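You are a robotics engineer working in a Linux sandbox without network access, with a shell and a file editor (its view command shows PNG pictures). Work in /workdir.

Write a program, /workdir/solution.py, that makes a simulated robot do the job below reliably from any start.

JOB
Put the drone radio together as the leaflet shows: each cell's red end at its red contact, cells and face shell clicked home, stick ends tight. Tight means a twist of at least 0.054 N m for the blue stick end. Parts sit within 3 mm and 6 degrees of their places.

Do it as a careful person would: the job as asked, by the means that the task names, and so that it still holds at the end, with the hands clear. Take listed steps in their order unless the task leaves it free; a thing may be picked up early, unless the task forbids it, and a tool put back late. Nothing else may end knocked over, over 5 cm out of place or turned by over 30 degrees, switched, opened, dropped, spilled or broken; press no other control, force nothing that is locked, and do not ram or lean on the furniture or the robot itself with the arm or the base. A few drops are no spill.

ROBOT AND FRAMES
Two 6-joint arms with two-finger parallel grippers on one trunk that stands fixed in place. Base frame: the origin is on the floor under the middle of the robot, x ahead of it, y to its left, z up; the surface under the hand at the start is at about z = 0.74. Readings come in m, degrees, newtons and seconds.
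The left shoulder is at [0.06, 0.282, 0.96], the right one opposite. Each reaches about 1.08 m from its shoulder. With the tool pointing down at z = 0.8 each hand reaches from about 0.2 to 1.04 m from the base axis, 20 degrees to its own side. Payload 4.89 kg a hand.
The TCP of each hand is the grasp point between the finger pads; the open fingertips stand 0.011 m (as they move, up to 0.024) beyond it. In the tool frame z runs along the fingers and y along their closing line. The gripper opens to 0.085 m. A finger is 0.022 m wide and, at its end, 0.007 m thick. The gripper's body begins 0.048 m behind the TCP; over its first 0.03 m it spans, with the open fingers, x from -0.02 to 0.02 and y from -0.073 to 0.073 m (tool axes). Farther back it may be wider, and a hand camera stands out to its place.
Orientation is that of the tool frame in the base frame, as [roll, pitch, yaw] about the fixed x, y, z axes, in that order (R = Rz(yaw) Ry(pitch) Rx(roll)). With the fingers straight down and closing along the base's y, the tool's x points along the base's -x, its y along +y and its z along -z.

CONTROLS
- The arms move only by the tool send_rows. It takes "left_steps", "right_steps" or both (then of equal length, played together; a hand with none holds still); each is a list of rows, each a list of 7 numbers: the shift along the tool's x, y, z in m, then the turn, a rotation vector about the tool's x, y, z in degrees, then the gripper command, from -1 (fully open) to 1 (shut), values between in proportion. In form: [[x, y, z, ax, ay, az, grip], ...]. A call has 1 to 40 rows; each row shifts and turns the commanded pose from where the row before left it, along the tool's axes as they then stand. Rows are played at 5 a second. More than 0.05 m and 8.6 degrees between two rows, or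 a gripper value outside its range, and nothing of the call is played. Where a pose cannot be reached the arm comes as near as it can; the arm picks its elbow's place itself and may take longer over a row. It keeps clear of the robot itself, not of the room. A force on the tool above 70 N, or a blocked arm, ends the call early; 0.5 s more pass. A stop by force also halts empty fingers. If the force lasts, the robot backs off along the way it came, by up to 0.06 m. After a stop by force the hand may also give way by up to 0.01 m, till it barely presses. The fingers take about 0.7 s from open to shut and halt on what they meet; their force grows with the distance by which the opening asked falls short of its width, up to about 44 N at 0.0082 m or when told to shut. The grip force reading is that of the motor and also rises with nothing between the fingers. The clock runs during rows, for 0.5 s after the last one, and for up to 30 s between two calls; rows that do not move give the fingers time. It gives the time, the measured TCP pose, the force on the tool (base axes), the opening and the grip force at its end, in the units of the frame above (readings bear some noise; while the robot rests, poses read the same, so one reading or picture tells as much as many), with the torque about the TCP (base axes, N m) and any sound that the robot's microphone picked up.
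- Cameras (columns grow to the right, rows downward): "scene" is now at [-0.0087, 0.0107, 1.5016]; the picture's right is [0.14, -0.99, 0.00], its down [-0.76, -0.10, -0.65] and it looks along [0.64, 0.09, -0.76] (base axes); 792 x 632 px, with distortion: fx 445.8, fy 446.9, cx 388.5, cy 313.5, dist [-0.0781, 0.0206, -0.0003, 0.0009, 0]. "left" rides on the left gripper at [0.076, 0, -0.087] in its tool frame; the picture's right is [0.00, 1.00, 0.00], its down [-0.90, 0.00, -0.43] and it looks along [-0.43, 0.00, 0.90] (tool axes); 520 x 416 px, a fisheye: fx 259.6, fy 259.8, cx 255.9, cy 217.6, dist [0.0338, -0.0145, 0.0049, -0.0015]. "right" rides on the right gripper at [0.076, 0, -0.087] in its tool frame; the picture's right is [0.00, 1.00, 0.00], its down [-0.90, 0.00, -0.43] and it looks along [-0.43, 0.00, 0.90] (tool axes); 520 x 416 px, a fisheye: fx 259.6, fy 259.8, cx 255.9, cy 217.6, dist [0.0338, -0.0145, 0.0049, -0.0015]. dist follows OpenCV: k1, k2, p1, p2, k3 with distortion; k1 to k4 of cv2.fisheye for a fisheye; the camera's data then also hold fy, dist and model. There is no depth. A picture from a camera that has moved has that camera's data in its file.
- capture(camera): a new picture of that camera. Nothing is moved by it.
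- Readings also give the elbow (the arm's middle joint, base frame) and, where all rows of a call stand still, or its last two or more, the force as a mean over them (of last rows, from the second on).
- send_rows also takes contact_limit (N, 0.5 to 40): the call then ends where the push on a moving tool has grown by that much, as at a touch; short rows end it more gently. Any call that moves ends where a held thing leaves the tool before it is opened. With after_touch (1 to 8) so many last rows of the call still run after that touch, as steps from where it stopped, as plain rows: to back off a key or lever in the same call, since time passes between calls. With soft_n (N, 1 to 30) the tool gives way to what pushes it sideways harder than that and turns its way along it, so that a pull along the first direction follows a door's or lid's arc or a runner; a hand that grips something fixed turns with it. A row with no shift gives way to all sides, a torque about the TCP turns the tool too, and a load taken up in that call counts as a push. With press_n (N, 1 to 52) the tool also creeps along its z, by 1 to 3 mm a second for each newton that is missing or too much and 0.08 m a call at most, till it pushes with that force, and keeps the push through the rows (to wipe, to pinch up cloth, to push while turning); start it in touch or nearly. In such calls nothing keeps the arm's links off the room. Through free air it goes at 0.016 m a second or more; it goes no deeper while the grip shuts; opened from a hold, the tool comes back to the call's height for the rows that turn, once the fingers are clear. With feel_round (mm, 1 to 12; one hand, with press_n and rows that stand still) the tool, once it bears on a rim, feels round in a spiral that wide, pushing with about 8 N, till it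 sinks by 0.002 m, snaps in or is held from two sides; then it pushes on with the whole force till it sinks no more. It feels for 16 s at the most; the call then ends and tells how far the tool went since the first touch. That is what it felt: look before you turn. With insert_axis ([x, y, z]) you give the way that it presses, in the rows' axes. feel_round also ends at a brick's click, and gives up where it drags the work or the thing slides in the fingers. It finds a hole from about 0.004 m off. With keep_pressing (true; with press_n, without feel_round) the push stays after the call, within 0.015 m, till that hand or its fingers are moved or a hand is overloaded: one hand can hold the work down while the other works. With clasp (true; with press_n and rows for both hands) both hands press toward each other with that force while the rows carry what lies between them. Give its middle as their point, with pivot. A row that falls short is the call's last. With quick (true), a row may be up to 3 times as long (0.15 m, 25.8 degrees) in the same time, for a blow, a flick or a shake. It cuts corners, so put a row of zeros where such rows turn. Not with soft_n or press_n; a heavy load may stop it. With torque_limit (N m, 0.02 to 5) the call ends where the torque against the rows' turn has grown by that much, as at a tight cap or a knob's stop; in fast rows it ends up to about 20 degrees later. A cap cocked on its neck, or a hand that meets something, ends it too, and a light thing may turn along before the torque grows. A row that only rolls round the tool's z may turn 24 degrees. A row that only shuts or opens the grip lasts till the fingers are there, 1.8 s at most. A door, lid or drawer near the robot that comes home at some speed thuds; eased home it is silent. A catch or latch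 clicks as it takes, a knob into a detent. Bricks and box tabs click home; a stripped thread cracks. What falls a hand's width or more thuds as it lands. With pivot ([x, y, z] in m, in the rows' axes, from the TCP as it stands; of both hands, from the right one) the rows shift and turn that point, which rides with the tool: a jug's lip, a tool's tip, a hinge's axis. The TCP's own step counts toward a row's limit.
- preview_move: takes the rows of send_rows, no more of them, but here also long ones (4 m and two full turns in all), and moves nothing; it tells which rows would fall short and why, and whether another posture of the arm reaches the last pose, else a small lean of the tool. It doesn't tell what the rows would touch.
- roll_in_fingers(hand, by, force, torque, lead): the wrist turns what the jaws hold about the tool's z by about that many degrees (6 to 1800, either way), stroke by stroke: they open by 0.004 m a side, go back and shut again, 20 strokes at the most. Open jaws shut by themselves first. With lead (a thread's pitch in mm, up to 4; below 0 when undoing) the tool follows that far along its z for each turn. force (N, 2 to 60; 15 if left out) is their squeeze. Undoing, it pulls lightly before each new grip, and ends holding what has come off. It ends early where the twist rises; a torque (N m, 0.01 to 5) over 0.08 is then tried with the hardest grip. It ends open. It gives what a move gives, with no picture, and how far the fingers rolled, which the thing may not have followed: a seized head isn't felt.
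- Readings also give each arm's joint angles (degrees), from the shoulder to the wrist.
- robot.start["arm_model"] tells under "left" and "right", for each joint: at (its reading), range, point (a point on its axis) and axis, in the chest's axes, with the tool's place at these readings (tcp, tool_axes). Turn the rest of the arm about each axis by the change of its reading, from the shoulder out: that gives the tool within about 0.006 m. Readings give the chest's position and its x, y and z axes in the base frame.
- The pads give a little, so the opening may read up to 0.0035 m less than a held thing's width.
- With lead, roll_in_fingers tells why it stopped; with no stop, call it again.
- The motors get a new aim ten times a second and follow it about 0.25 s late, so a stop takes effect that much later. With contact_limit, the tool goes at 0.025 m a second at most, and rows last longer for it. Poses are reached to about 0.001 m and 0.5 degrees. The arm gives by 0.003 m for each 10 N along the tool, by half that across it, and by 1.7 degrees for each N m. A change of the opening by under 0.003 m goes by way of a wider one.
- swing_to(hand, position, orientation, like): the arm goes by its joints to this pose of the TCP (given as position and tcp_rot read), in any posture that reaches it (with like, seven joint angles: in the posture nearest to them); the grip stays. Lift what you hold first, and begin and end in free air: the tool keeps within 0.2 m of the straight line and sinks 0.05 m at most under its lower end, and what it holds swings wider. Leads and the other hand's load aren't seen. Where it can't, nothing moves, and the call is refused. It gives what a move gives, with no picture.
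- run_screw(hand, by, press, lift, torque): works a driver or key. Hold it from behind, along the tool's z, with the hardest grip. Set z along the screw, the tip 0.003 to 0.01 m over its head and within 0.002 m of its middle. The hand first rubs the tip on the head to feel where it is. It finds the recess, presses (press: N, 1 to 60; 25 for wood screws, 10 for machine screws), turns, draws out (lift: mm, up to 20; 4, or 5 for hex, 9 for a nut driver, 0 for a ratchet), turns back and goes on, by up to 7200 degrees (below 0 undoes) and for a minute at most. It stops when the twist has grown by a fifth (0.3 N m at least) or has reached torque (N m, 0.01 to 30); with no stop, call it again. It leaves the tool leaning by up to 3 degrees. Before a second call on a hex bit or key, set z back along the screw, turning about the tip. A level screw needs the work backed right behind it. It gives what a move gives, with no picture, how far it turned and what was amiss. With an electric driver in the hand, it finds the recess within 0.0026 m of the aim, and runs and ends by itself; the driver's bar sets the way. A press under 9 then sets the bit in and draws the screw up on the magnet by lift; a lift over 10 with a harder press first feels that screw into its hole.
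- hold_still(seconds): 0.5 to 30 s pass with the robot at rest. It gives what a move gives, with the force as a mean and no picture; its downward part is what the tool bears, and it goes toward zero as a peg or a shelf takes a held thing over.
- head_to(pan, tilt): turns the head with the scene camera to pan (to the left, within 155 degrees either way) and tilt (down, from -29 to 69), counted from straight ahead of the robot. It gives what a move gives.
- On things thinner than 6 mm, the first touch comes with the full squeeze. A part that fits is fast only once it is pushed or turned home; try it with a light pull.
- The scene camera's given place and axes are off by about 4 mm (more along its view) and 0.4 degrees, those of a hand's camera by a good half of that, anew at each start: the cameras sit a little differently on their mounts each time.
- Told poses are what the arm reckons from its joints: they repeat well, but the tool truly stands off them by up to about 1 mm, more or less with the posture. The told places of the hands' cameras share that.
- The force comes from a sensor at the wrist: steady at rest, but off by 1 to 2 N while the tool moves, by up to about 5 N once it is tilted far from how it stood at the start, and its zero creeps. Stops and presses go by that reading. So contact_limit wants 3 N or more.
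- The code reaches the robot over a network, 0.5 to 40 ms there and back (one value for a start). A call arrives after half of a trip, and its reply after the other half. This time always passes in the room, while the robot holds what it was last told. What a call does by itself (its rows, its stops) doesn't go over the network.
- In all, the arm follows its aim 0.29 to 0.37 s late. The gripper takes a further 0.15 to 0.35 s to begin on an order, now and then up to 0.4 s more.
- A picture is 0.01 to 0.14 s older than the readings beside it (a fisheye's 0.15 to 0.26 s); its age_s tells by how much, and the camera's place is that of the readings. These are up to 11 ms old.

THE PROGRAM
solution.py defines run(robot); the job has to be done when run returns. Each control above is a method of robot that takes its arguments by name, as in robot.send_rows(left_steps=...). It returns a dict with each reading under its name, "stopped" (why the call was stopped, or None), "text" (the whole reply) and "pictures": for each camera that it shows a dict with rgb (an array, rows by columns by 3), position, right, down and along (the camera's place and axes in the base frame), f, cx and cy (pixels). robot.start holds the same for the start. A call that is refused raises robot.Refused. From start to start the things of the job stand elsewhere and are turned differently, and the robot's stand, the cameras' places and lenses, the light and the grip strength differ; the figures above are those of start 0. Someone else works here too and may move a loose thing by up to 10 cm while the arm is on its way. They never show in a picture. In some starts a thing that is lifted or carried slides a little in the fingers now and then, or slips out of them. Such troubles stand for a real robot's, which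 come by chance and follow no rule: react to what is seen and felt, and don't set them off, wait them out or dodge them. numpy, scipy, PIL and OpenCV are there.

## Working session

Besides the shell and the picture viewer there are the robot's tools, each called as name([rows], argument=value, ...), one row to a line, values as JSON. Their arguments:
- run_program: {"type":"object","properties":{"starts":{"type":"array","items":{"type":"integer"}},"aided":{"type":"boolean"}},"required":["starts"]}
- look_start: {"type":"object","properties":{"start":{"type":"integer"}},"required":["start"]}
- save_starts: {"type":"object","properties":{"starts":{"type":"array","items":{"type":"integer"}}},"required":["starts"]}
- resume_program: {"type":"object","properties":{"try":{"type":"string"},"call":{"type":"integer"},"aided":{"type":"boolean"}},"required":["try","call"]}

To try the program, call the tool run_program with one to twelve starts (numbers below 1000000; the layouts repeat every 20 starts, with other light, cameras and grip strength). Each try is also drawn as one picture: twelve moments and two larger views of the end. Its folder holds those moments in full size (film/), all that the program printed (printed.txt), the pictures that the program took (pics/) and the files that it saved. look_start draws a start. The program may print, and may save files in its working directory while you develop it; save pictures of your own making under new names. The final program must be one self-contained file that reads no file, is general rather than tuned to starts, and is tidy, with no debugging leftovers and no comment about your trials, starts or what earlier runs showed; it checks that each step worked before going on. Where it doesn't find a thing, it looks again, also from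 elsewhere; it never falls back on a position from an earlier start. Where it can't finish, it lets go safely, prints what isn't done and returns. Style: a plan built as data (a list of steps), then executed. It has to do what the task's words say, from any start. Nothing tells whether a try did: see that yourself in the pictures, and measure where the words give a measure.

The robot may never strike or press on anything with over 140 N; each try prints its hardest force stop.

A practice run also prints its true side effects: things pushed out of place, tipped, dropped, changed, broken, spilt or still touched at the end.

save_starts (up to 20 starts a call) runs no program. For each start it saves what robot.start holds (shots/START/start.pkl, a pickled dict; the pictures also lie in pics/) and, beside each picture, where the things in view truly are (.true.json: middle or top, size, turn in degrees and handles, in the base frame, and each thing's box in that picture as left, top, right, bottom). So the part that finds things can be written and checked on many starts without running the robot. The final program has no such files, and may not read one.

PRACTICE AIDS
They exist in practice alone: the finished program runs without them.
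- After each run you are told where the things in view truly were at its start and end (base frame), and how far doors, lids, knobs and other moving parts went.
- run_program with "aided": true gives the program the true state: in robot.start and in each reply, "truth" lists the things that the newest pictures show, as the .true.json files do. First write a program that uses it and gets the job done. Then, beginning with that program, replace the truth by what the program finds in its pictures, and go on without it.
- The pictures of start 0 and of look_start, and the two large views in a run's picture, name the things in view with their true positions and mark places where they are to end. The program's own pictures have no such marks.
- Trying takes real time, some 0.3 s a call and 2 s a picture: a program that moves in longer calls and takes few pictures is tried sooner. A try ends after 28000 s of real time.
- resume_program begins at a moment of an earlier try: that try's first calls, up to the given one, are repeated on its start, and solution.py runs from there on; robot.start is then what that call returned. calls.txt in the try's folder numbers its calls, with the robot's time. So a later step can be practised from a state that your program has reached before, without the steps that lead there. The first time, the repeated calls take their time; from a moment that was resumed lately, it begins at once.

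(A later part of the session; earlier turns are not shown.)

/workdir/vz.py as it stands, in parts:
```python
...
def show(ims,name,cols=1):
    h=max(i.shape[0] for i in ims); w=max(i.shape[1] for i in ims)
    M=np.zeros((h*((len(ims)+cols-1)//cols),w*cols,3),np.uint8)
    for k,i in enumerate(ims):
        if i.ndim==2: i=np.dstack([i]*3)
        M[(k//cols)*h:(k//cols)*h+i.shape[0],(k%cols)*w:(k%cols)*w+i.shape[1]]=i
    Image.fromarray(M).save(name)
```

run_program(starts=[100,101,102,103,104,105,106,107,108,109], aided=true)

```text
start 100: the program ran to its end; ended at 68 s after 68 calls; force stops 0; side effects: none; picture: runs/013_start100/film.png
truly, at the start (base frame, m): radio back shell middle [0.662, 0.094, 0.751], turned -177.0 degrees; stick gimbal middle [0.682, -0.222, 0.762], turned 78.0 degrees; stick gimbal middle [0.704, -0.019, 0.762], turned -87.0 degrees; lithium cell middle [0.517, 0.072, 0.757], turned 82.0 degrees; lithium cell middle [0.596, -0.033, 0.749], turned -73.0 degrees; radio face shell middle [0.624, 0.272, 0.757], turned -5.0 degrees; blue stick end middle [0.664, -0.077, 0.749], turned -37.0 degrees; blue stick end middle [0.742, -0.082, 0.749], turned -132.0 degrees; green plug middle [0.51, -0.28, 0.746], turned 180.0 degrees; blue plug middle [0.565, -0.317, 0.746], turned 180.0 degrees; red plug middle [0.62, -0.272, 0.746], turned 180.0 degrees; yellow plug middle [0.675, -0.33, 0.746], turned 180.0 degrees; peg block middle [0.67, -0.135, 0.747], turned -90.0 degrees; cell rest middle [0.509, 0.021, 0.749], turned -98.0 degrees; purple spacer middle [0.588, 0.511, 0.763], turned -90.0 degrees; purple spacer middle [0.638, 0.511, 0.763], turned -90.0 degrees
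truly, at the end (base frame, m): radio back shell middle [0.662, 0.094, 0.751], turned -177.0 degrees; stick gimbal middle [0.682, -0.222, 0.762], turned 78.0 degrees; stick gimbal middle [0.704, -0.019, 0.762], turned -87.0 degrees; lithium cell middle [0.517, 0.072, 0.757], turned 82.0 degrees; lithium cell middle [0.596, -0.033, 0.749], turned -73.0 degrees; radio face shell middle [0.624, 0.272, 0.757], turned -5.0 degrees; blue stick end middle [0.664, -0.077, 0.749], turned -37.0 degrees; blue stick end middle [0.742, -0.082, 0.749], turned -132.0 degrees; purple spacer middle [0.638, 0.511, 0.763], turned -90.0 degrees; purple spacer middle [0.588, 0.511, 0.763], turned -90.0 degrees; purple spacer middle [0.688, 0.511, 0.763], turned -90.0 degrees; purple spacer middle [0.738, 0.511, 0.763], turned -90.0 degrees; peg board middle [0.688, 0.535, 0.747], turned -90.0 degrees; brass thumb nut middle [0.638, 0.559, 0.753], turned -90.0 degrees; brass thumb nut middle [0.588, 0.559, 0.753], turned -90.0 degrees; brass thumb nut middle [0.688, 0.559, 0.753], turned -90.0 degrees

start 101: the program ran to its end; ended at 68 s after 68 calls; force stops 0; side effects: none; picture: runs/013_start101/film.png
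truly, at the start (base frame, m): radio back shell middle [0.617, 0.103, 0.751], turned -93.0 degrees; stick gimbal middle [0.452, -0.012, 0.762], turned 36.0 degrees; stick gimbal middle [0.58, -0.025, 0.762], turned 177.0 degrees; lithium cell middle [0.419, 0.191, 0.749], turned 88.0 degrees; lithium cell middle [0.435, 0.073, 0.751], turned -170.0 degrees; radio face shell middle [0.59, 0.363, 0.757], turned 148.0 degrees; blue stick end middle [0.735, 0.158, 0.749], turned -25.0 degrees; blue stick end middle [0.689, -0.105, 0.749], turned 179.0 degrees; purple spacer middle [0.588, 0.561, 0.763], turned -90.0 degrees; purple spacer middle [0.638, 0.561, 0.763], turned -90.0 degrees; peg block middle [0.62, -0.085, 0.747], turned -90.0 degrees; purple spacer middle [0.538, 0.561, 0.763], turned -90.0 degrees; purple spacer middle [0.688, 0.561, 0.763], turned -90.0 degrees; red plug middle [0.57, -0.222, 0.746], turned 180.0 degrees; peg board middle [0.638, 0.585, 0.747], turned -90.0 degrees; red antenna middle [0.738, 0.609, 0.777], turned -90.0 degrees
truly, at the end (base frame, m): radio back shell middle [0.617, 0.103, 0.751], turned -93.0 degrees; stick gimbal middle [0.452, -0.012, 0.762], turned 36.0 degrees; stick gimbal middle [0.58, -0.025, 0.762], turned 177.0 degrees; lithium cell middle [0.419, 0.191, 0.749], turned 88.0 degrees; lithium cell middle [0.435, 0.073, 0.751], turned -170.0 degrees; radio face shell middle [0.59, 0.363, 0.757], turned 148.0 degrees; blue stick end middle [0.735, 0.158, 0.749], turned -25.0 degrees; blue stick end middle [0.689, -0.105, 0.749], turned 179.0 degrees; purple spacer middle [0.588, 0.561, 0.763], turned -90.0 degrees; purple spacer middle [0.538, 0.561, 0.763], turned -90.0 degrees; purple spacer middle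 [0.638, 0.561, 0.763], turned -90.0 degrees; purple spacer middle [0.688, 0.561, 0.763], turned -90.0 degrees; peg board middle [0.638, 0.585, 0.747], turned -90.0 degrees; brass thumb nut middle [0.588, 0.609, 0.753], turned -90.0 degrees; brass thumb nut middle [0.538, 0.609, 0.753], turned -90.0 degrees; brass thumb nut middle [0.638, 0.609, 0.753], turned -90.0 degrees

start 102: the program ran to its end; ended at 72 s after 68 calls; force stops 0; side effects: none; picture: runs/013_start102/film.png
truly, at the start (base frame, m): radio back shell middle [0.668, 0.098, 0.751], turned -104.0 degrees; stick gimbal middle [0.517, -0.168, 0.762], turned 140.0 degrees; stick gimbal middle [0.54, -0.022, 0.762], turned 74.0 degrees; lithium cell middle [0.495, 0.239, 0.751], turned 177.0 degrees; lithium cell middle [0.478, -0.013, 0.749], turned 87.0 degrees; radio face shell middle [0.631, 0.301, 0.757], turned -2.0 degrees; blue stick end middle [0.607, -0.213, 0.749], turned 62.0 degrees; blue stick end middle [0.782, -0.135, 0.749], turned 36.0 degrees; yellow plug middle [0.625, -0.28, 0.746], turned -180.0 degrees; red plug middle [0.57, -0.222, 0.746], turned -180.0 degrees; blue plug middle [0.515, -0.267, 0.746], turned -180.0 degrees; cell rest middle [0.475, 0.178, 0.749], turned -71.0 degrees; green plug middle [0.46, -0.23, 0.746], turned -180.0 degrees; peg block middle [0.62, -0.085, 0.747], turned -90.0 degrees; wiring chart middle [0.94, -0.45, 0.923], turned -90.0 degrees; radio leaflet middle [0.893, 0.153, 0.873], turned -96.0 degrees
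truly, at the end (base frame, m): radio back shell middle [0.668, 0.098, 0.751], turned -104.0 degrees; stick gimbal middle [0.517, -0.168, 0.762], turned 140.0 degrees; stick gimbal middle [0.54, -0.022, 0.762], turned 74.0 degrees; lithium cell middle [0.495, 0.239, 0.751], turned 177.0 degrees; lithium cell middle [0.478, -0.013, 0.749], turned 87.0 degrees; radio face shell middle [0.631, 0.301, 0.757], turned -2.0 degrees; blue stick end middle [0.607, -0.213, 0.749], turned 62.0 degrees; blue stick end middle [0.782, -0.135, 0.749], turned 36.0 degrees; purple spacer middle [0.638, 0.561, 0.763], turned -90.0 degrees; purple spacer middle [0.588, 0.561, 0.763], turned -90.0 degrees; purple spacer middle [0.688, 0.561, 0.763], turned -90.0 degrees; cell rest middle [0.475, 0.178, 0.749], turned -71.0 degrees; purple spacer middle [0.538, 0.561, 0.763], turned -90.0 degrees; peg board middle [0.638, 0.585, 0.747], turned -90.0 degrees; brass thumb nut middle [0.638, 0.609, 0.753], turned -90.0 degrees; brass thumb nut middle [0.588, 0.609, 0.753], turned -90.0 degrees

start 103: the program ran to its end; ended at 69 s after 62 calls; force stops 0; side effects: none; picture: runs/013_start103/film.png
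truly, at the start (base frame, m): radio back shell middle [0.701, 0.036, 0.751], turned -65.0 degrees; stick gimbal middle [0.557, -0.154, 0.762], turned -48.0 degrees; stick gimbal middle [0.863, -0.214, 0.762], turned 35.0 degrees; lithium cell middle [0.53, 0.243, 0.749], turned 16.0 degrees; lithium cell middle [0.509, -0.026, 0.751], turned -14.0 degrees; radio face shell middle [0.716, 0.283, 0.757], turned -73.0 degrees; blue stick end middle [0.669, -0.137, 0.749], turned 3.0 degrees; blue stick end middle [0.735, -0.121, 0.749], turned -105.0 degrees; yellow plug middle [0.675, -0.38, 0.746], turned -180.0 degrees; red plug middle [0.62, -0.322, 0.746], turned -180.0 degrees; purple spacer middle [0.638, 0.461, 0.763], turned -90.0 degrees; purple spacer middle [0.688, 0.461, 0.763], turned -90.0 degrees; blue plug middle [0.565, -0.367, 0.746], turned -180.0 degrees; purple spacer middle [0.588, 0.461, 0.763], turned -90.0 degrees; purple spacer middle [0.738, 0.461, 0.763], turned -90.0 degrees; peg block middle [0.67, -0.185, 0.747], turned -90.0 degrees
truly, at the end (base frame, m): radio back shell middle [0.701, 0.036, 0.751], turned -65.0 degrees; stick gimbal middle [0.557, -0.154, 0.762], turned -48.0 degrees; stick gimbal middle [0.863, -0.214, 0.762], turned 35.0 degrees; lithium cell middle [0.53, 0.243, 0.749], turned 16.0 degrees; lithium cell middle [0.509, -0.026, 0.751], turned -14.0 degrees; radio face shell middle [0.716, 0.283, 0.757], turned -73.0 degrees; blue stick end middle [0.669, -0.137, 0.749], turned 3.0 degrees; blue stick end middle [0.735, -0.121, 0.749], turned -105.0 degrees; purple spacer middle [0.688, 0.461, 0.763], turned -90.0 degrees; purple spacer middle [0.738, 0.461, 0.763], turned -90.0 degrees; purple spacer middle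 [0.638, 0.461, 0.763], turned -90.0 degrees; peg board middle [0.688, 0.485, 0.747], turned -90.0 degrees; purple spacer middle [0.588, 0.461, 0.763], turned -90.0 degrees; brass thumb nut middle [0.688, 0.509, 0.753], turned -90.0 degrees; brass thumb nut middle [0.738, 0.509, 0.753], turned -90.0 degrees; red antenna middle [0.788, 0.509, 0.777], turned -90.0 degrees

start 104: the program ran to its end; ended at 73 s after 68 calls; force stops 0; side effects: none; picture: runs/013_start104/film.png
truly, at the start (base frame, m): radio back shell middle [0.723, 0.15, 0.751], turned -67.0 degrees; stick gimbal middle [0.588, 0.033, 0.762], turned -93.0 degrees; stick gimbal middle [0.726, -0.14, 0.762], turned 170.0 degrees; lithium cell middle [0.522, 0.398, 0.749], turned -94.0 degrees; lithium cell middle [0.512, 0.125, 0.751], turned -7.0 degrees; radio face shell middle [0.667, 0.379, 0.757], turned -118.0 degrees; blue stick end middle [0.537, -0.071, 0.749], turned -32.0 degrees; blue stick end middle [0.707, -0.01, 0.749], turned -124.0 degrees; green plug middle [0.51, -0.18, 0.746], turned 180.0 degrees; blue plug middle [0.565, -0.217, 0.746], turned 180.0 degrees; red plug middle [0.62, -0.172, 0.746], turned 180.0 degrees; yellow plug middle [0.675, -0.23, 0.746], turned 180.0 degrees; peg block middle [0.67, -0.035, 0.747], turned -90.0 degrees; cell rest middle [0.563, 0.171, 0.749], turned -108.0 degrees
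truly, at the end (base frame, m): radio back shell middle [0.723, 0.15, 0.751], turned -67.0 degrees; stick gimbal middle [0.588, 0.033, 0.762], turned -93.0 degrees; stick gimbal middle [0.726, -0.14, 0.762], turned 170.0 degrees; lithium cell middle [0.522, 0.398, 0.749], turned -94.0 degrees; lithium cell middle [0.512, 0.125, 0.751], turned -7.0 degrees; radio face shell middle [0.667, 0.379, 0.757], turned -118.0 degrees; blue stick end middle [0.537, -0.071, 0.749], turned -32.0 degrees; blue stick end middle [0.707, -0.01, 0.749], turned -124.0 degrees; purple spacer middle [0.588, 0.611, 0.763], turned -90.0 degrees; purple spacer middle [0.638, 0.611, 0.763], turned -90.0 degrees; brass thumb nut middle [0.588, 0.659, 0.753], turned -90.0 degrees; purple spacer middle [0.688, 0.611, 0.763], turned -90.0 degrees; brass thumb nut middle [0.638, 0.659, 0.753], turned -90.0 degrees; peg board middle [0.688, 0.635, 0.747], turned -90.0 degrees; purple spacer middle [0.738, 0.611, 0.763], turned -90.0 degrees; cell rest middle [0.563, 0.171, 0.749], turned -108.0 degrees

start 105: the program ran to its end; ended at 72 s after 68 calls; force stops 0; side effects: none; picture: runs/013_start105/film.png
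truly, at the start (base frame, m): radio back shell middle [0.624, 0.055, 0.751], turned -117.0 degrees; stick gimbal middle [0.694, -0.179, 0.762], turned -12.0 degrees; stick gimbal middle [0.476, -0.161, 0.762], turned 177.0 degrees; lithium cell middle [0.412, 0.26, 0.749], turned 176.0 degrees; lithium cell middle [0.466, -0.059, 0.749], turned -57.0 degrees; radio face shell middle [0.578, 0.359, 0.757], turned 101.0 degrees; blue stick end middle [0.589, -0.154, 0.759], turned 63.0 degrees; blue stick end middle [0.674, -0.125, 0.749], turned 30.0 degrees; yellow plug middle [0.575, -0.33, 0.746], turned 180.0 degrees; red plug middle [0.52, -0.272, 0.746], turned 180.0 degrees; blue plug middle [0.465, -0.317, 0.746], turned 180.0 degrees; green plug middle [0.41, -0.28, 0.746], turned 180.0 degrees; radio leaflet middle [0.865, 0.072, 0.873], turned -85.0 degrees; peg block middle [0.554, -0.148, 0.747], turned -83.0 degrees; purple spacer middle [0.638, 0.511, 0.763], turned -90.0 degrees; purple spacer middle [0.588, 0.511, 0.763], turned -90.0 degrees
truly, at the end (base frame, m): radio back shell middle [0.624, 0.055, 0.751], turned -117.0 degrees; stick gimbal middle [0.694, -0.179, 0.762], turned -12.0 degrees; stick gimbal middle [0.476, -0.161, 0.762], turned 177.0 degrees; lithium cell middle [0.412, 0.26, 0.749], turned 176.0 degrees; lithium cell middle [0.466, -0.059, 0.749], turned -57.0 degrees; radio face shell middle [0.578, 0.359, 0.757], turned 101.0 degrees; blue stick end middle [0.589, -0.154, 0.759], turned 63.0 degrees; blue stick end middle [0.674, -0.125, 0.749], turned 30.0 degrees; purple spacer middle [0.588, 0.511, 0.763], turned -90.0 degrees; purple spacer middle [0.538, 0.511, 0.763], turned -90.0 degrees; purple spacer middle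 [0.638, 0.511, 0.763], turned -90.0 degrees; purple spacer middle [0.488, 0.511, 0.763], turned -90.0 degrees; peg board middle [0.588, 0.535, 0.747], turned -90.0 degrees; brass thumb nut middle [0.588, 0.559, 0.753], turned -90.0 degrees; brass thumb nut middle [0.538, 0.559, 0.753], turned -90.0 degrees; brass thumb nut middle [0.638, 0.559, 0.753], turned -90.0 degrees

start 106: the program ran to its end; ended at 72 s after 68 calls; force stops 0; side effects: none; picture: runs/013_start106/film.png
truly, at the start (base frame, m): radio back shell middle [0.729, 0.092, 0.751], turned 8.0 degrees; stick gimbal middle [0.547, -0.089, 0.762], turned -13.0 degrees; stick gimbal middle [0.759, -0.032, 0.762], turned -179.0 degrees; lithium cell middle [0.561, 0.2, 0.749], turned -48.0 degrees; lithium cell middle [0.548, -0.008, 0.757], turned -90.0 degrees; radio face shell middle [0.748, 0.368, 0.757], turned 76.0 degrees; blue stick end middle [0.647, -0.058, 0.749], turned -101.0 degrees; blue stick end middle [0.617, -0.136, 0.749], turned -79.0 degrees; green plug middle [0.56, -0.28, 0.746], turned 180.0 degrees; blue plug middle [0.615, -0.317, 0.746], turned 180.0 degrees; red plug middle [0.67, -0.272, 0.746], turned 180.0 degrees; peg block middle [0.72, -0.135, 0.747], turned -90.0 degrees; purple spacer middle [0.638, 0.511, 0.763], turned -90.0 degrees; purple spacer middle [0.688, 0.511, 0.763], turned -90.0 degrees; yellow plug middle [0.725, -0.33, 0.746], turned 180.0 degrees; purple spacer middle [0.738, 0.511, 0.763], turned -90.0 degrees
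truly, at the end (base frame, m): radio back shell middle [0.729, 0.092, 0.751], turned 8.0 degrees; stick gimbal middle [0.547, -0.089, 0.762], turned -13.0 degrees; stick gimbal middle [0.759, -0.032, 0.762], turned -179.0 degrees; lithium cell middle [0.561, 0.2, 0.749], turned -48.0 degrees; lithium cell middle [0.548, -0.008, 0.757], turned -90.0 degrees; radio face shell middle [0.748, 0.368, 0.757], turned 76.0 degrees; blue stick end middle [0.647, -0.058, 0.749], turned -101.0 degrees; blue stick end middle [0.617, -0.136, 0.749], turned -79.0 degrees; purple spacer middle [0.738, 0.511, 0.763], turned -90.0 degrees; purple spacer middle [0.688, 0.511, 0.763], turned -90.0 degrees; purple spacer middle [0.788, 0.511, 0.763], turned -90.0 degrees; peg board middle [0.738, 0.535, 0.747], turned -90.0 degrees; purple spacer middle [0.638, 0.511, 0.763], turned -90.0 degrees; brass thumb nut middle [0.738, 0.559, 0.753], turned -90.0 degrees; brass thumb nut middle [0.688, 0.559, 0.753], turned -90.0 degrees; brass thumb nut middle [0.788, 0.559, 0.753], turned -90.0 degrees

start 107: the program ran to its end; ended at 70 s after 68 calls; force stops 0; side effects: none; picture: runs/013_start107/film.png
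truly, at the start (base frame, m): radio back shell middle [0.579, 0.168, 0.751], turned -94.0 degrees; stick gimbal middle [0.425, -0.01, 0.762], turned -31.0 degrees; stick gimbal middle [0.42, -0.157, 0.762], turned 13.0 degrees; lithium cell middle [0.423, 0.291, 0.749], turned -89.0 degrees; lithium cell middle [0.414, 0.066, 0.751], turned -177.0 degrees; radio face shell middle [0.599, 0.419, 0.757], turned 79.0 degrees; blue stick end middle [0.537, 0.051, 0.749], turned -145.0 degrees; blue stick end middle [0.538, -0.045, 0.749], turned 34.0 degrees; red plug middle [0.52, -0.222, 0.746], turned 180.0 degrees; blue plug middle [0.465, -0.267, 0.746], turned 180.0 degrees; yellow plug middle [0.575, -0.28, 0.746], turned 180.0 degrees; green plug middle [0.41, -0.23, 0.746], turned 180.0 degrees; peg block middle [0.57, -0.085, 0.747], turned -90.0 degrees; purple spacer middle [0.488, 0.561, 0.763], turned -90.0 degrees; purple spacer middle [0.538, 0.561, 0.763], turned -90.0 degrees; purple spacer middle [0.588, 0.561, 0.763], turned -90.0 degrees
truly, at the end (base frame, m): radio back shell middle [0.579, 0.168, 0.751], turned -94.0 degrees; stick gimbal middle [0.425, -0.01, 0.762], turned -31.0 degrees; stick gimbal middle [0.42, -0.157, 0.762], turned 13.0 degrees; lithium cell middle [0.423, 0.291, 0.749], turned -89.0 degrees; lithium cell middle [0.414, 0.066, 0.751], turned -177.0 degrees; radio face shell middle [0.599, 0.419, 0.757], turned 79.0 degrees; blue stick end middle [0.537, 0.051, 0.749], turned -145.0 degrees; blue stick end middle [0.538, -0.045, 0.749], turned 34.0 degrees; purple spacer middle [0.588, 0.561, 0.763], turned -90.0 degrees; purple spacer middle [0.638, 0.561, 0.763], turned -90.0 degrees; purple spacer middle [0.538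, 0.561, 0.763], turned -90.0 degrees; peg board middle [0.588, 0.585, 0.747], turned -90.0 degrees; purple spacer middle [0.488, 0.561, 0.763], turned -90.0 degrees; brass thumb nut middle [0.588, 0.609, 0.753], turned -90.0 degrees; brass thumb nut middle [0.638, 0.609, 0.753], turned -90.0 degrees; brass thumb nut middle [0.538, 0.609, 0.753], turned -90.0 degrees

start 108: the program ran to its end; ended at 72 s after 68 calls; force stops 0; side effects: none; picture: runs/013_start108/film.png
truly, at the start (base frame, m): radio back shell middle [0.612, 0.104, 0.751], turned -85.0 degrees; stick gimbal middle [0.612, -0.203, 0.762], turned -30.0 degrees; stick gimbal middle [0.506, -0.195, 0.762], turned -74.0 degrees; lithium cell middle [0.455, 0.085, 0.757], turned 72.0 degrees; lithium cell middle [0.46, -0.038, 0.749], turned 79.0 degrees; radio face shell middle [0.542, 0.372, 0.757], turned -122.0 degrees; blue stick end middle [0.641, -0.055, 0.749], turned -178.0 degrees; blue stick end middle [0.584, -0.088, 0.749], turned 169.0 degrees; wiring chart middle [0.89, -0.5, 0.923], turned -90.0 degrees; yellow plug middle [0.575, -0.33, 0.746], turned -180.0 degrees; cell rest middle [0.439, 0.036, 0.749], turned -108.0 degrees; red plug middle [0.52, -0.272, 0.746], turned -180.0 degrees; radio leaflet middle [0.843, 0.081, 0.873], turned -101.0 degrees; purple spacer middle [0.538, 0.511, 0.763], turned -90.0 degrees; purple spacer middle [0.588, 0.511, 0.763], turned -90.0 degrees; purple spacer middle [0.488, 0.511, 0.763], turned -90.0 degrees
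truly, at the end (base frame, m): radio back shell middle [0.612, 0.104, 0.751], turned -85.0 degrees; stick gimbal middle [0.612, -0.203, 0.762], turned -30.0 degrees; stick gimbal middle [0.506, -0.195, 0.762], turned -74.0 degrees; lithium cell middle [0.455, 0.085, 0.757], turned 72.0 degrees; lithium cell middle [0.46, -0.038, 0.749], turned 79.0 degrees; radio face shell middle [0.542, 0.372, 0.757], turned -122.0 degrees; blue stick end middle [0.641, -0.055, 0.749], turned -178.0 degrees; blue stick end middle [0.584, -0.088, 0.749], turned 169.0 degrees; purple spacer middle [0.538, 0.511, 0.763], turned -90.0 degrees; purple spacer middle [0.488, 0.511, 0.763], turned -90.0 degrees; purple spacer middle [0.588, 0.511, 0.763], turned -90.0 degrees; purple spacer middle [0.638, 0.511, 0.763], turned -90.0 degrees; peg board middle [0.588, 0.535, 0.747], turned -90.0 degrees; brass thumb nut middle [0.538, 0.559, 0.753], turned -90.0 degrees; brass thumb nut middle [0.488, 0.559, 0.753], turned -90.0 degrees; brass thumb nut middle [0.588, 0.559, 0.753], turned -90.0 degrees

start 109: the program ran to its end; ended at 70 s after 68 calls; force stops 0; side effects: none; picture: runs/013_start109/film.png
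truly, at the start (base frame, m): radio back shell middle [0.617, 0.132, 0.751], turned -101.0 degrees; stick gimbal middle [0.623, -0.135, 0.762], turned -160.0 degrees; stick gimbal middle [0.721, -0.018, 0.762], turned 99.0 degrees; lithium cell middle [0.449, 0.224, 0.751], turned 41.0 degrees; lithium cell middle [0.467, -0.001, 0.749], turned -151.0 degrees; radio face shell middle [0.601, 0.395, 0.757], turned 123.0 degrees; blue stick end middle [0.629, 0.005, 0.749], turned 174.0 degrees; blue stick end middle [0.668, -0.076, 0.749], turned 21.0 degrees; cell rest middle [0.485, 0.18, 0.749], turned -90.0 degrees; yellow plug middle [0.625, -0.23, 0.746], turned 180.0 degrees; red plug middle [0.57, -0.172, 0.746], turned 180.0 degrees; blue plug middle [0.515, -0.217, 0.746], turned 180.0 degrees; green plug middle [0.46, -0.18, 0.746], turned 180.0 degrees; peg block middle [0.62, -0.035, 0.747], turned -90.0 degrees; purple spacer middle [0.538, 0.611, 0.763], turned -90.0 degrees; purple spacer middle [0.588, 0.611, 0.763], turned -90.0 degrees
truly, at the end (base frame, m): radio back shell middle [0.617, 0.132, 0.751], turned -101.0 degrees; stick gimbal middle [0.623, -0.135, 0.762], turned -160.0 degrees; stick gimbal middle [0.721, -0.018, 0.762], turned 99.0 degrees; lithium cell middle [0.449, 0.224, 0.751], turned 41.0 degrees; lithium cell middle [0.467, -0.001, 0.749], turned -151.0 degrees; radio face shell middle [0.601, 0.395, 0.757], turned 123.0 degrees; blue stick end middle [0.629, 0.005, 0.749], turned 174.0 degrees; blue stick end middle [0.668, -0.076, 0.749], turned 21.0 degrees; purple spacer middle [0.588, 0.611, 0.763], turned -90.0 degrees; purple spacer middle [0.638, 0.611, 0.763], turned -90.0 degrees; purple spacer middle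 [0.538, 0.611, 0.763], turned -90.0 degrees; purple spacer middle [0.688, 0.611, 0.763], turned -90.0 degrees; peg board middle [0.638, 0.635, 0.747], turned -90.0 degrees; brass thumb nut middle [0.588, 0.659, 0.753], turned -90.0 degrees; brass thumb nut middle [0.638, 0.659, 0.753], turned -90.0 degrees; brass thumb nut middle [0.538, 0.659, 0.753], turned -90.0 degrees
```

```bash
cd /workdir && du -sh runs/013_start100 && df -h . | tail -1
```

```text
29M	runs/013_start100
/dev/vda        252G  2.0G   80G   3% /
```

run_program(starts=[110,111,112,113,114,115,116,117,118,119], aided=true)

```text
start 110: the program ran to its end; ended at 70 s after 68 calls; force stops 0; side effects: none; picture: runs/014_start110/film.png
truly, at the start (base frame, m): radio back shell middle [0.667, 0.069, 0.751], turned -90.0 degrees; stick gimbal middle [0.676, -0.079, 0.762], turned -18.0 degrees; stick gimbal middle [0.429, 0.095, 0.762], turned -23.0 degrees; lithium cell middle [0.543, 0.073, 0.752], turned 18.0 degrees; lithium cell middle [0.441, -0.007, 0.749], turned -75.0 degrees; radio face shell middle [0.532, 0.278, 0.757], turned -151.0 degrees; blue stick end middle [0.51, -0.124, 0.749], turned 41.0 degrees; blue stick end middle [0.664, -0.239, 0.749], turned 149.0 degrees; red plug middle [0.57, -0.272, 0.746], turned 180.0 degrees; blue plug middle [0.515, -0.317, 0.746], turned 180.0 degrees; peg block middle [0.62, -0.135, 0.747], turned -90.0 degrees; green plug middle [0.46, -0.28, 0.746], turned 180.0 degrees; yellow plug middle [0.625, -0.33, 0.746], turned 180.0 degrees; purple spacer middle [0.538, 0.511, 0.763], turned -90.0 degrees; purple spacer middle [0.588, 0.511, 0.763], turned -90.0 degrees; purple spacer middle [0.638, 0.511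, 0.763], turned -90.0 degrees
truly, at the end (base frame, m): radio back shell middle [0.667, 0.069, 0.751], turned -90.0 degrees; stick gimbal middle [0.676, -0.079, 0.762], turned -18.0 degrees; stick gimbal middle [0.429, 0.095, 0.762], turned -23.0 degrees; lithium cell middle [0.543, 0.073, 0.752], turned 18.0 degrees; lithium cell middle [0.441, -0.007, 0.749], turned -75.0 degrees; radio face shell middle [0.532, 0.278, 0.757], turned -151.0 degrees; blue stick end middle [0.51, -0.124, 0.749], turned 41.0 degrees; blue stick end middle [0.664, -0.239, 0.749], turned 149.0 degrees; purple spacer middle [0.538, 0.511, 0.763], turned -90.0 degrees; purple spacer middle [0.588, 0.511, 0.763], turned -90.0 degrees; purple spacer middle [0.638, 0.511, 0.763], turned -90.0 degrees; brass thumb nut middle [0.538, 0.559, 0.753], turned -90.0 degrees; brass thumb nut middle [0.588, 0.559, 0.753], turned -90.0 degrees; peg board middle [0.638, 0.535, 0.747], turned -90.0 degrees; purple spacer middle [0.688, 0.511, 0.763], turned -90.0 degrees; brass thumb nut middle [0.638, 0.559, 0.753], turned -90.0 degrees

start 111: the program ran to its end; ended at 65 s after 68 calls; force stops 0; side effects: none; picture: runs/014_start111/film.png
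truly, at the start (base frame, m): radio back shell middle [0.722, 0.121, 0.751], turned 8.0 degrees; stick gimbal middle [0.57, -0.138, 0.762], turned -85.0 degrees; stick gimbal middle [0.694, -0.16, 0.762], turned -153.0 degrees; lithium cell middle [0.536, 0.292, 0.749], turned -71.0 degrees; lithium cell middle [0.583, 0.181, 0.749], turned 86.0 degrees; radio face shell middle [0.71, 0.364, 0.757], turned 115.0 degrees; blue stick end middle [0.723, -0.007, 0.749], turned -154.0 degrees; blue stick end middle [0.792, -0.027, 0.749], turned -88.0 degrees; green plug middle [0.51, -0.23, 0.746], turned 180.0 degrees; red plug middle [0.62, -0.222, 0.746], turned 180.0 degrees; blue plug middle [0.565, -0.267, 0.746], turned 180.0 degrees; peg block middle [0.67, -0.085, 0.747], turned -90.0 degrees; cell rest middle [0.535, 0.13, 0.749], turned -90.0 degrees; yellow plug middle [0.675, -0.28, 0.746], turned 180.0 degrees; purple spacer middle [0.638, 0.561, 0.763], turned -90.0 degrees; purple spacer middle [0.588, 0.561, 0.763], turned -90.0 degrees
truly, at the end (base frame, m): radio back shell middle [0.722, 0.121, 0.751], turned 8.0 degrees; stick gimbal middle [0.57, -0.138, 0.762], turned -85.0 degrees; stick gimbal middle [0.694, -0.16, 0.762], turned -153.0 degrees; lithium cell middle [0.536, 0.292, 0.749], turned -71.0 degrees; lithium cell middle [0.583, 0.181, 0.749], turned 86.0 degrees; radio face shell middle [0.71, 0.364, 0.757], turned 115.0 degrees; blue stick end middle [0.723, -0.007, 0.749], turned -154.0 degrees; blue stick end middle [0.792, -0.027, 0.749], turned -88.0 degrees; purple spacer middle [0.688, 0.561, 0.763], turned -90.0 degrees; purple spacer middle [0.738, 0.561, 0.763], turned -90.0 degrees; purple spacer middle [0.638,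 0.561, 0.763], turned -90.0 degrees; peg board middle [0.688, 0.585, 0.747], turned -90.0 degrees; purple spacer middle [0.588, 0.561, 0.763], turned -90.0 degrees; brass thumb nut middle [0.688, 0.609, 0.753], turned -90.0 degrees; brass thumb nut middle [0.738, 0.609, 0.753], turned -90.0 degrees; red antenna middle [0.788, 0.609, 0.777], turned -90.0 degrees

start 112: the program ran to its end; ended at 71 s after 68 calls; force stops 0; side effects: none; picture: runs/014_start112/film.png
truly, at the start (base frame, m): radio back shell middle [0.688, 0.125, 0.751], turned 72.0 degrees; stick gimbal middle [0.519, -0.011, 0.762], turned 122.0 degrees; stick gimbal middle [0.771, -0.072, 0.762], turned -138.0 degrees; lithium cell middle [0.553, 0.364, 0.749], turned -139.0 degrees; lithium cell middle [0.541, 0.115, 0.757], turned -89.0 degrees; radio face shell middle [0.707, 0.434, 0.757], turned 42.0 degrees; blue stick end middle [0.587, -0.046, 0.749], turned 122.0 degrees; blue stick end middle [0.729, -0.011, 0.749], turned -78.0 degrees; blue plug middle [0.565, -0.217, 0.746], turned 180.0 degrees; red plug middle [0.62, -0.172, 0.746], turned 180.0 degrees; green plug middle [0.51, -0.18, 0.746], turned 180.0 degrees; yellow plug middle [0.675, -0.23, 0.746], turned 180.0 degrees; cell rest middle [0.539, 0.167, 0.749], turned -89.0 degrees; peg block middle [0.67, -0.035, 0.747], turned -90.0 degrees; purple spacer middle [0.588, 0.611, 0.763], turned -90.0 degrees; purple spacer middle [0.638, 0.611, 0.763], turned -90.0 degrees
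truly, at the end (base frame, m): radio back shell middle [0.688, 0.125, 0.751], turned 72.0 degrees; stick gimbal middle [0.519, -0.011, 0.762], turned 122.0 degrees; stick gimbal middle [0.771, -0.072, 0.762], turned -138.0 degrees; lithium cell middle [0.553, 0.364, 0.749], turned -139.0 degrees; lithium cell middle [0.541, 0.115, 0.757], turned -89.0 degrees; radio face shell middle [0.707, 0.434, 0.757], turned 42.0 degrees; blue stick end middle [0.587, -0.046, 0.749], turned 122.0 degrees; blue stick end middle [0.729, -0.011, 0.749], turned -78.0 degrees; purple spacer middle [0.688, 0.611, 0.763], turned -90.0 degrees; purple spacer middle [0.738, 0.611, 0.763], turned -90.0 degrees; purple spacer middle [0.638, 0.611, 0.763], turned -90.0 degrees; peg board middle [0.688, 0.635, 0.747], turned -90.0 degrees; purple spacer middle [0.588, 0.611, 0.763], turned -90.0 degrees; brass thumb nut middle [0.688, 0.659, 0.753], turned -90.0 degrees; brass thumb nut middle [0.738, 0.659, 0.753], turned -90.0 degrees; brass thumb nut middle [0.638, 0.659, 0.753], turned -90.0 degrees

start 113: the program ran to its end; ended at 71 s after 68 calls; force stops 0; side effects: none; picture: runs/014_start113/film.png
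truly, at the start (base frame, m): radio back shell middle [0.67, 0.183, 0.751], turned -80.0 degrees; stick gimbal middle [0.51, -0.017, 0.762], turned 2.0 degrees; stick gimbal middle [0.667, 0.025, 0.762], turned 47.0 degrees; lithium cell middle [0.502, 0.202, 0.751], turned -14.0 degrees; lithium cell middle [0.519, 0.063, 0.749], turned 178.0 degrees; radio face shell middle [0.652, 0.36, 0.757], turned -3.0 degrees; blue stick end middle [0.623, -0.122, 0.749], turned -74.0 degrees; blue stick end middle [0.779, 0.029, 0.749], turned -69.0 degrees; purple spacer middle [0.688, 0.611, 0.763], turned -90.0 degrees; purple spacer middle [0.738, 0.611, 0.763], turned -90.0 degrees; purple spacer middle [0.638, 0.611, 0.763], turned -90.0 degrees; green plug middle [0.51, -0.18, 0.746], turned 180.0 degrees; red plug middle [0.62, -0.172, 0.746], turned 180.0 degrees; purple spacer middle [0.588, 0.611, 0.763], turned -90.0 degrees; blue plug middle [0.565, -0.217, 0.746], turned 180.0 degrees; radio leaflet middle [0.946, 0.217, 0.873], turned -101.0 degrees
truly, at the end (base frame, m): radio back shell middle [0.67, 0.183, 0.751], turned -80.0 degrees; stick gimbal middle [0.51, -0.017, 0.762], turned 2.0 degrees; stick gimbal middle [0.667, 0.025, 0.762], turned 47.0 degrees; lithium cell middle [0.502, 0.202, 0.751], turned -14.0 degrees; lithium cell middle [0.519, 0.063, 0.749], turned 178.0 degrees; radio face shell middle [0.652, 0.36, 0.757], turned -3.0 degrees; blue stick end middle [0.623, -0.122, 0.749], turned -74.0 degrees; blue stick end middle [0.779, 0.029, 0.749], turned -69.0 degrees; purple spacer middle [0.638, 0.611, 0.763], turned -90.0 degrees; purple spacer middle [0.688, 0.611, 0.763], turned -90.0 degrees; purple spacer middle [0.588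, 0.611, 0.763], turned -90.0 degrees; purple spacer middle [0.738, 0.611, 0.763], turned -90.0 degrees; peg board middle [0.688, 0.635, 0.747], turned -90.0 degrees; cell rest middle [0.533, 0.182, 0.749], turned -86.0 degrees; brass thumb nut middle [0.638, 0.659, 0.753], turned -90.0 degrees; brass thumb nut middle [0.688, 0.659, 0.753], turned -90.0 degrees

start 114: the program ran to its end; ended at 70 s after 68 calls; force stops 0; side effects: none; picture: runs/014_start114/film.png
truly, at the start (base frame, m): radio back shell middle [0.589, 0.148, 0.751], turned -90.0 degrees; stick gimbal middle [0.433, 0.018, 0.762], turned -57.0 degrees; stick gimbal middle [0.474, 0.359, 0.762], turned -109.0 degrees; lithium cell middle [0.468, 0.242, 0.752], turned 161.0 degrees; lithium cell middle [0.367, 0.102, 0.749], turned 77.0 degrees; radio face shell middle [0.597, 0.356, 0.757], turned -96.0 degrees; blue stick end middle [0.462, -0.054, 0.749], turned -144.0 degrees; blue stick end middle [0.658, -0.014, 0.749], turned 164.0 degrees; peg block middle [0.57, -0.035, 0.747], turned -90.0 degrees; purple spacer middle [0.588, 0.611, 0.763], turned -90.0 degrees; purple spacer middle [0.638, 0.611, 0.763], turned -90.0 degrees; red plug middle [0.52, -0.172, 0.746], turned 180.0 degrees; purple spacer middle [0.538, 0.611, 0.763], turned -90.0 degrees; red antenna middle [0.688, 0.659, 0.777], turned -90.0 degrees; purple spacer middle [0.488, 0.611, 0.763], turned -90.0 degrees; peg board middle [0.588, 0.635, 0.747], turned -90.0 degrees
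truly, at the end (base frame, m): radio back shell middle [0.589, 0.148, 0.751], turned -90.0 degrees; stick gimbal middle [0.433, 0.018, 0.762], turned -57.0 degrees; stick gimbal middle [0.474, 0.359, 0.762], turned -109.0 degrees; lithium cell middle [0.468, 0.242, 0.752], turned 161.0 degrees; lithium cell middle [0.367, 0.102, 0.749], turned 77.0 degrees; radio face shell middle [0.597, 0.356, 0.757], turned -96.0 degrees; blue stick end middle [0.462, -0.054, 0.749], turned -144.0 degrees; blue stick end middle [0.658, -0.014, 0.749], turned 164.0 degrees; purple spacer middle [0.488, 0.611, 0.763], turned -90.0 degrees; purple spacer middle [0.538, 0.611, 0.763], turned -90.0 degrees; cell rest middle [0.44, 0.188, 0.749], turned -92.0 degrees; purple spacer middle [0.588, 0.611, 0.763], turned -90.0 degrees; brass thumb nut middle [0.488, 0.659, 0.753], turned -90.0 degrees; brass thumb nut middle [0.538, 0.659, 0.753], turned -90.0 degrees; peg board middle [0.588, 0.635, 0.747], turned -90.0 degrees; purple spacer middle [0.638, 0.611, 0.763], turned -90.0 degrees

start 115: the program ran to its end; ended at 71 s after 68 calls; force stops 0; side effects: none; picture: runs/014_start115/film.png
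truly, at the start (base frame, m): radio back shell middle [0.578, 0.048, 0.751], turned -96.0 degrees; stick gimbal middle [0.451, -0.117, 0.762], turned -179.0 degrees; stick gimbal middle [0.472, -0.193, 0.762], turned -151.0 degrees; lithium cell middle [0.417, 0.111, 0.751], turned -137.0 degrees; lithium cell middle [0.385, -0.011, 0.749], turned -132.0 degrees; radio face shell middle [0.547, 0.318, 0.757], turned -59.0 degrees; blue stick end middle [0.537, -0.125, 0.749], turned -45.0 degrees; blue stick end middle [0.642, -0.081, 0.759], turned -37.0 degrees; yellow plug middle [0.575, -0.33, 0.746], turned -180.0 degrees; red plug middle [0.52, -0.272, 0.746], turned -180.0 degrees; blue plug middle [0.465, -0.317, 0.746], turned -180.0 degrees; green plug middle [0.41, -0.28, 0.746], turned -180.0 degrees; radio leaflet middle [0.828, 0.138, 0.873], turned -93.0 degrees; wiring chart middle [0.89, -0.5, 0.923], turned -90.0 degrees; cell rest middle [0.45, 0.08, 0.749], turned -88.0 degrees; peg block middle [0.663, -0.097, 0.747], turned -104.0 degrees
truly, at the end (base frame, m): radio back shell middle [0.578, 0.048, 0.751], turned -96.0 degrees; stick gimbal middle [0.451, -0.117, 0.762], turned -179.0 degrees; stick gimbal middle [0.472, -0.193, 0.762], turned -151.0 degrees; lithium cell middle [0.417, 0.111, 0.751], turned -137.0 degrees; lithium cell middle [0.385, -0.011, 0.749], turned -132.0 degrees; radio face shell middle [0.547, 0.318, 0.757], turned -59.0 degrees; blue stick end middle [0.537, -0.125, 0.749], turned -45.0 degrees; blue stick end middle [0.642, -0.081, 0.759], turned -37.0 degrees; purple spacer middle [0.538, 0.511, 0.763], turned -90.0 degrees; purple spacer middle [0.488, 0.511, 0.763], turned -90.0 degrees; purple spacer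 middle [0.588, 0.511, 0.763], turned -90.0 degrees; purple spacer middle [0.638, 0.511, 0.763], turned -90.0 degrees; peg board middle [0.588, 0.535, 0.747], turned -90.0 degrees; brass thumb nut middle [0.538, 0.559, 0.753], turned -90.0 degrees; brass thumb nut middle [0.488, 0.559, 0.753], turned -90.0 degrees; brass thumb nut middle [0.588, 0.559, 0.753], turned -90.0 degrees

start 116: the program ran to its end; ended at 70 s after 68 calls; force stops 0; side effects: none; picture: runs/014_start116/film.png
truly, at the start (base frame, m): radio back shell middle [0.674, 0.152, 0.751], turned 104.0 degrees; stick gimbal middle [0.464, -0.047, 0.762], turned -87.0 degrees; stick gimbal middle [0.65, -0.004, 0.762], turned -152.0 degrees; lithium cell middle [0.464, 0.16, 0.752], turned -180.0 degrees; lithium cell middle [0.55, -0.003, 0.749], turned -73.0 degrees; radio face shell middle [0.642, 0.399, 0.757], turned -65.0 degrees; blue stick end middle [0.689, -0.181, 0.749], turned 162.0 degrees; blue stick end middle [0.727, -0.048, 0.749], turned -63.0 degrees; yellow plug middle [0.625, -0.28, 0.746], turned 180.0 degrees; red plug middle [0.57, -0.222, 0.746], turned 180.0 degrees; peg block middle [0.62, -0.085, 0.747], turned -90.0 degrees; cell rest middle [0.482, 0.11, 0.749], turned -91.0 degrees; blue plug middle [0.515, -0.267, 0.746], turned 180.0 degrees; green plug middle [0.46, -0.23, 0.746], turned 180.0 degrees; radio leaflet middle [0.894, 0.182, 0.873], turned -89.0 degrees; purple spacer middle [0.588, 0.561, 0.763], turned -90.0 degrees
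truly, at the end (base frame, m): radio back shell middle [0.674, 0.152, 0.751], turned 104.0 degrees; stick gimbal middle [0.464, -0.047, 0.762], turned -87.0 degrees; stick gimbal middle [0.65, -0.004, 0.762], turned -152.0 degrees; lithium cell middle [0.464, 0.16, 0.752], turned -180.0 degrees; lithium cell middle [0.55, -0.003, 0.749], turned -73.0 degrees; radio face shell middle [0.642, 0.399, 0.757], turned -65.0 degrees; blue stick end middle [0.689, -0.181, 0.749], turned 162.0 degrees; blue stick end middle [0.727, -0.048, 0.749], turned -63.0 degrees; purple spacer middle [0.638, 0.561, 0.763], turned -90.0 degrees; purple spacer middle [0.588, 0.561, 0.763], turned -90.0 degrees; purple spacer middle [0.688, 0.561, 0.763], turned -90.0 degrees; purple spacer middle [0.538, 0.561, 0.763], turned -90.0 degrees; peg board middle [0.638, 0.585, 0.747], turned -90.0 degrees; brass thumb nut middle [0.638, 0.609, 0.753], turned -90.0 degrees; brass thumb nut middle [0.588, 0.609, 0.753], turned -90.0 degrees; brass thumb nut middle [0.688, 0.609, 0.753], turned -90.0 degrees

start 117: the program ran to its end; ended at 67 s after 68 calls; force stops 0; side effects: none; picture: runs/014_start117/film.png
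truly, at the start (base frame, m): radio back shell middle [0.63, 0.142, 0.751], turned -135.0 degrees; stick gimbal middle [0.746, -0.109, 0.762], turned 50.0 degrees; stick gimbal middle [0.526, -0.14, 0.762], turned 113.0 degrees; lithium cell middle [0.46, 0.281, 0.749], turned -129.0 degrees; lithium cell middle [0.472, 0.059, 0.757], turned -85.0 degrees; radio face shell middle [0.615, 0.34, 0.757], turned 4.0 degrees; blue stick end middle [0.607, -0.006, 0.749], turned 125.0 degrees; blue stick end middle [0.703, -0.018, 0.749], turned 143.0 degrees; red plug middle [0.57, -0.222, 0.746], turned 180.0 degrees; peg block middle [0.62, -0.085, 0.747], turned -90.0 degrees; green plug middle [0.46, -0.23, 0.746], turned 180.0 degrees; blue plug middle [0.515, -0.267, 0.746], turned 180.0 degrees; yellow plug middle [0.625, -0.28, 0.746], turned 180.0 degrees; cell rest middle [0.467, 0.111, 0.749], turned -85.0 degrees; purple spacer middle [0.638, 0.561, 0.763], turned -90.0 degrees; purple spacer middle [0.588, 0.561, 0.763], turned -90.0 degrees
truly, at the end (base frame, m): radio back shell middle [0.63, 0.142, 0.751], turned -135.0 degrees; stick gimbal middle [0.746, -0.109, 0.762], turned 50.0 degrees; stick gimbal middle [0.526, -0.14, 0.762], turned 113.0 degrees; lithium cell middle [0.46, 0.281, 0.749], turned -129.0 degrees; lithium cell middle [0.472, 0.059, 0.757], turned -85.0 degrees; radio face shell middle [0.615, 0.34, 0.757], turned 4.0 degrees; blue stick end middle [0.607, -0.006, 0.749], turned 125.0 degrees; blue stick end middle [0.703, -0.018, 0.749], turned 143.0 degrees; purple spacer middle [0.588, 0.561, 0.763], turned -90.0 degrees; purple spacer middle [0.638, 0.561, 0.763], turned -90.0 degrees; purple spacer middle [0.538, 0.561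, 0.763], turned -90.0 degrees; purple spacer middle [0.688, 0.561, 0.763], turned -90.0 degrees; peg board middle [0.638, 0.585, 0.747], turned -90.0 degrees; brass thumb nut middle [0.588, 0.609, 0.753], turned -90.0 degrees; brass thumb nut middle [0.638, 0.609, 0.753], turned -90.0 degrees; brass thumb nut middle [0.538, 0.609, 0.753], turned -90.0 degrees

start 118: the program ran to its end; ended at 69 s after 68 calls; force stops 0; side effects: none; picture: runs/014_start118/film.png
truly, at the start (base frame, m): radio back shell middle [0.751, 0.069, 0.751], turned -91.0 degrees; stick gimbal middle [0.597, -0.121, 0.762], turned -118.0 degrees; stick gimbal middle [0.828, -0.1, 0.762], turned 6.0 degrees; lithium cell middle [0.578, 0.207, 0.749], turned 163.0 degrees; lithium cell middle [0.616, -0.016, 0.749], turned 109.0 degrees; radio face shell middle [0.684, 0.281, 0.757], turned -8.0 degrees; blue stick end middle [0.665, -0.089, 0.749], turned -134.0 degrees; blue stick end middle [0.728, -0.184, 0.749], turned 19.0 degrees; green plug middle [0.56, -0.28, 0.746], turned 180.0 degrees; blue plug middle [0.615, -0.317, 0.746], turned 180.0 degrees; red plug middle [0.67, -0.272, 0.746], turned 180.0 degrees; peg block middle [0.72, -0.135, 0.747], turned -90.0 degrees; cell rest middle [0.552, 0.051, 0.749], turned -82.0 degrees; yellow plug middle [0.725, -0.33, 0.746], turned 180.0 degrees; purple spacer middle [0.638, 0.511, 0.763], turned -90.0 degrees; purple spacer middle [0.688, 0.511, 0.763], turned -90.0 degrees
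truly, at the end (base frame, m): radio back shell middle [0.751, 0.069, 0.751], turned -91.0 degrees; stick gimbal middle [0.597, -0.121, 0.762], turned -118.0 degrees; stick gimbal middle [0.828, -0.1, 0.762], turned 6.0 degrees; lithium cell middle [0.578, 0.207, 0.749], turned 163.0 degrees; lithium cell middle [0.616, -0.016, 0.749], turned 109.0 degrees; radio face shell middle [0.684, 0.281, 0.757], turned -8.0 degrees; blue stick end middle [0.665, -0.089, 0.749], turned -134.0 degrees; blue stick end middle [0.728, -0.184, 0.749], turned 19.0 degrees; purple spacer middle [0.638, 0.511, 0.763], turned -90.0 degrees; purple spacer middle [0.688, 0.511, 0.763], turned -90.0 degrees; purple spacer middle [0.738, 0.511, 0.763], turned -90.0 degrees; purple spacer middle [0.788, 0.511, 0.763], turned -90.0 degrees; peg board middle [0.738, 0.535, 0.747], turned -90.0 degrees; brass thumb nut middle [0.638, 0.559, 0.753], turned -90.0 degrees; brass thumb nut middle [0.688, 0.559, 0.753], turned -90.0 degrees; brass thumb nut middle [0.738, 0.559, 0.753], turned -90.0 degrees

start 119: the program ran to its end; ended at 68 s after 68 calls; force stops 0; side effects: none; picture: runs/014_start119/film.png
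truly, at the start (base frame, m): radio back shell middle [0.622, 0.12, 0.751], turned -83.0 degrees; stick gimbal middle [0.426, 0.009, 0.762], turned -49.0 degrees; stick gimbal middle [0.54, -0.149, 0.762], turned 156.0 degrees; lithium cell middle [0.449, 0.301, 0.751], turned 30.0 degrees; lithium cell middle [0.467, 0.189, 0.757], turned -64.0 degrees; radio face shell middle [0.599, 0.334, 0.757], turned -90.0 degrees; blue stick end middle [0.406, -0.097, 0.749], turned -109.0 degrees; blue stick end middle [0.709, -0.145, 0.749], turned -5.0 degrees; yellow plug middle [0.575, -0.28, 0.746], turned 180.0 degrees; wiring chart middle [0.89, -0.45, 0.923], turned -90.0 degrees; red plug middle [0.52, -0.222, 0.746], turned 180.0 degrees; blue plug middle [0.465, -0.267, 0.746], turned 180.0 degrees; peg block middle [0.57, -0.085, 0.747], turned -90.0 degrees; purple spacer middle [0.588, 0.561, 0.763], turned -90.0 degrees; purple spacer middle [0.638, 0.561, 0.763], turned -90.0 degrees; purple spacer middle [0.538, 0.561, 0.763], turned -90.0 degrees
truly, at the end (base frame, m): radio back shell middle [0.622, 0.12, 0.751], turned -83.0 degrees; stick gimbal middle [0.426, 0.009, 0.762], turned -49.0 degrees; stick gimbal middle [0.54, -0.149, 0.762], turned 156.0 degrees; lithium cell middle [0.449, 0.301, 0.751], turned 30.0 degrees; lithium cell middle [0.467, 0.189, 0.757], turned -64.0 degrees; radio face shell middle [0.599, 0.334, 0.757], turned -90.0 degrees; blue stick end middle [0.406, -0.097, 0.749], turned -109.0 degrees; blue stick end middle [0.709, -0.145, 0.749], turned -5.0 degrees; purple spacer middle [0.588, 0.561, 0.763], turned -90.0 degrees; purple spacer middle [0.638, 0.561, 0.763], turned -90.0 degrees; purple spacer middle [0.538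, 0.561, 0.763], turned -90.0 degrees; purple spacer middle [0.488, 0.561, 0.763], turned -90.0 degrees; cell rest middle [0.444, 0.235, 0.749], turned -64.0 degrees; peg board middle [0.588, 0.585, 0.747], turned -90.0 degrees; brass thumb nut middle [0.588, 0.609, 0.753], turned -90.0 degrees; brass thumb nut middle [0.638, 0.609, 0.753], turned -90.0 degrees
```

```bash
cd /workdir && cat > ds.py <<'E'
import pickle,glob
def load(s):
    return pickle.load(open(glob.glob(f'/workdir/runs/01[34]_start{100+s}/log.pkl')[0],'rb'))
E
python3 - <<'E'
from vz import *
from ds import load
ims=[]
for s in (3,1,18):
    L=load(s); ims+=[L[0]['pic']['rgb'],L[2]['pic']['rgb'],L[3]['pic']['rgb']]
show(ims,'v/a.png',3)
E
```

```text
(no output)
```

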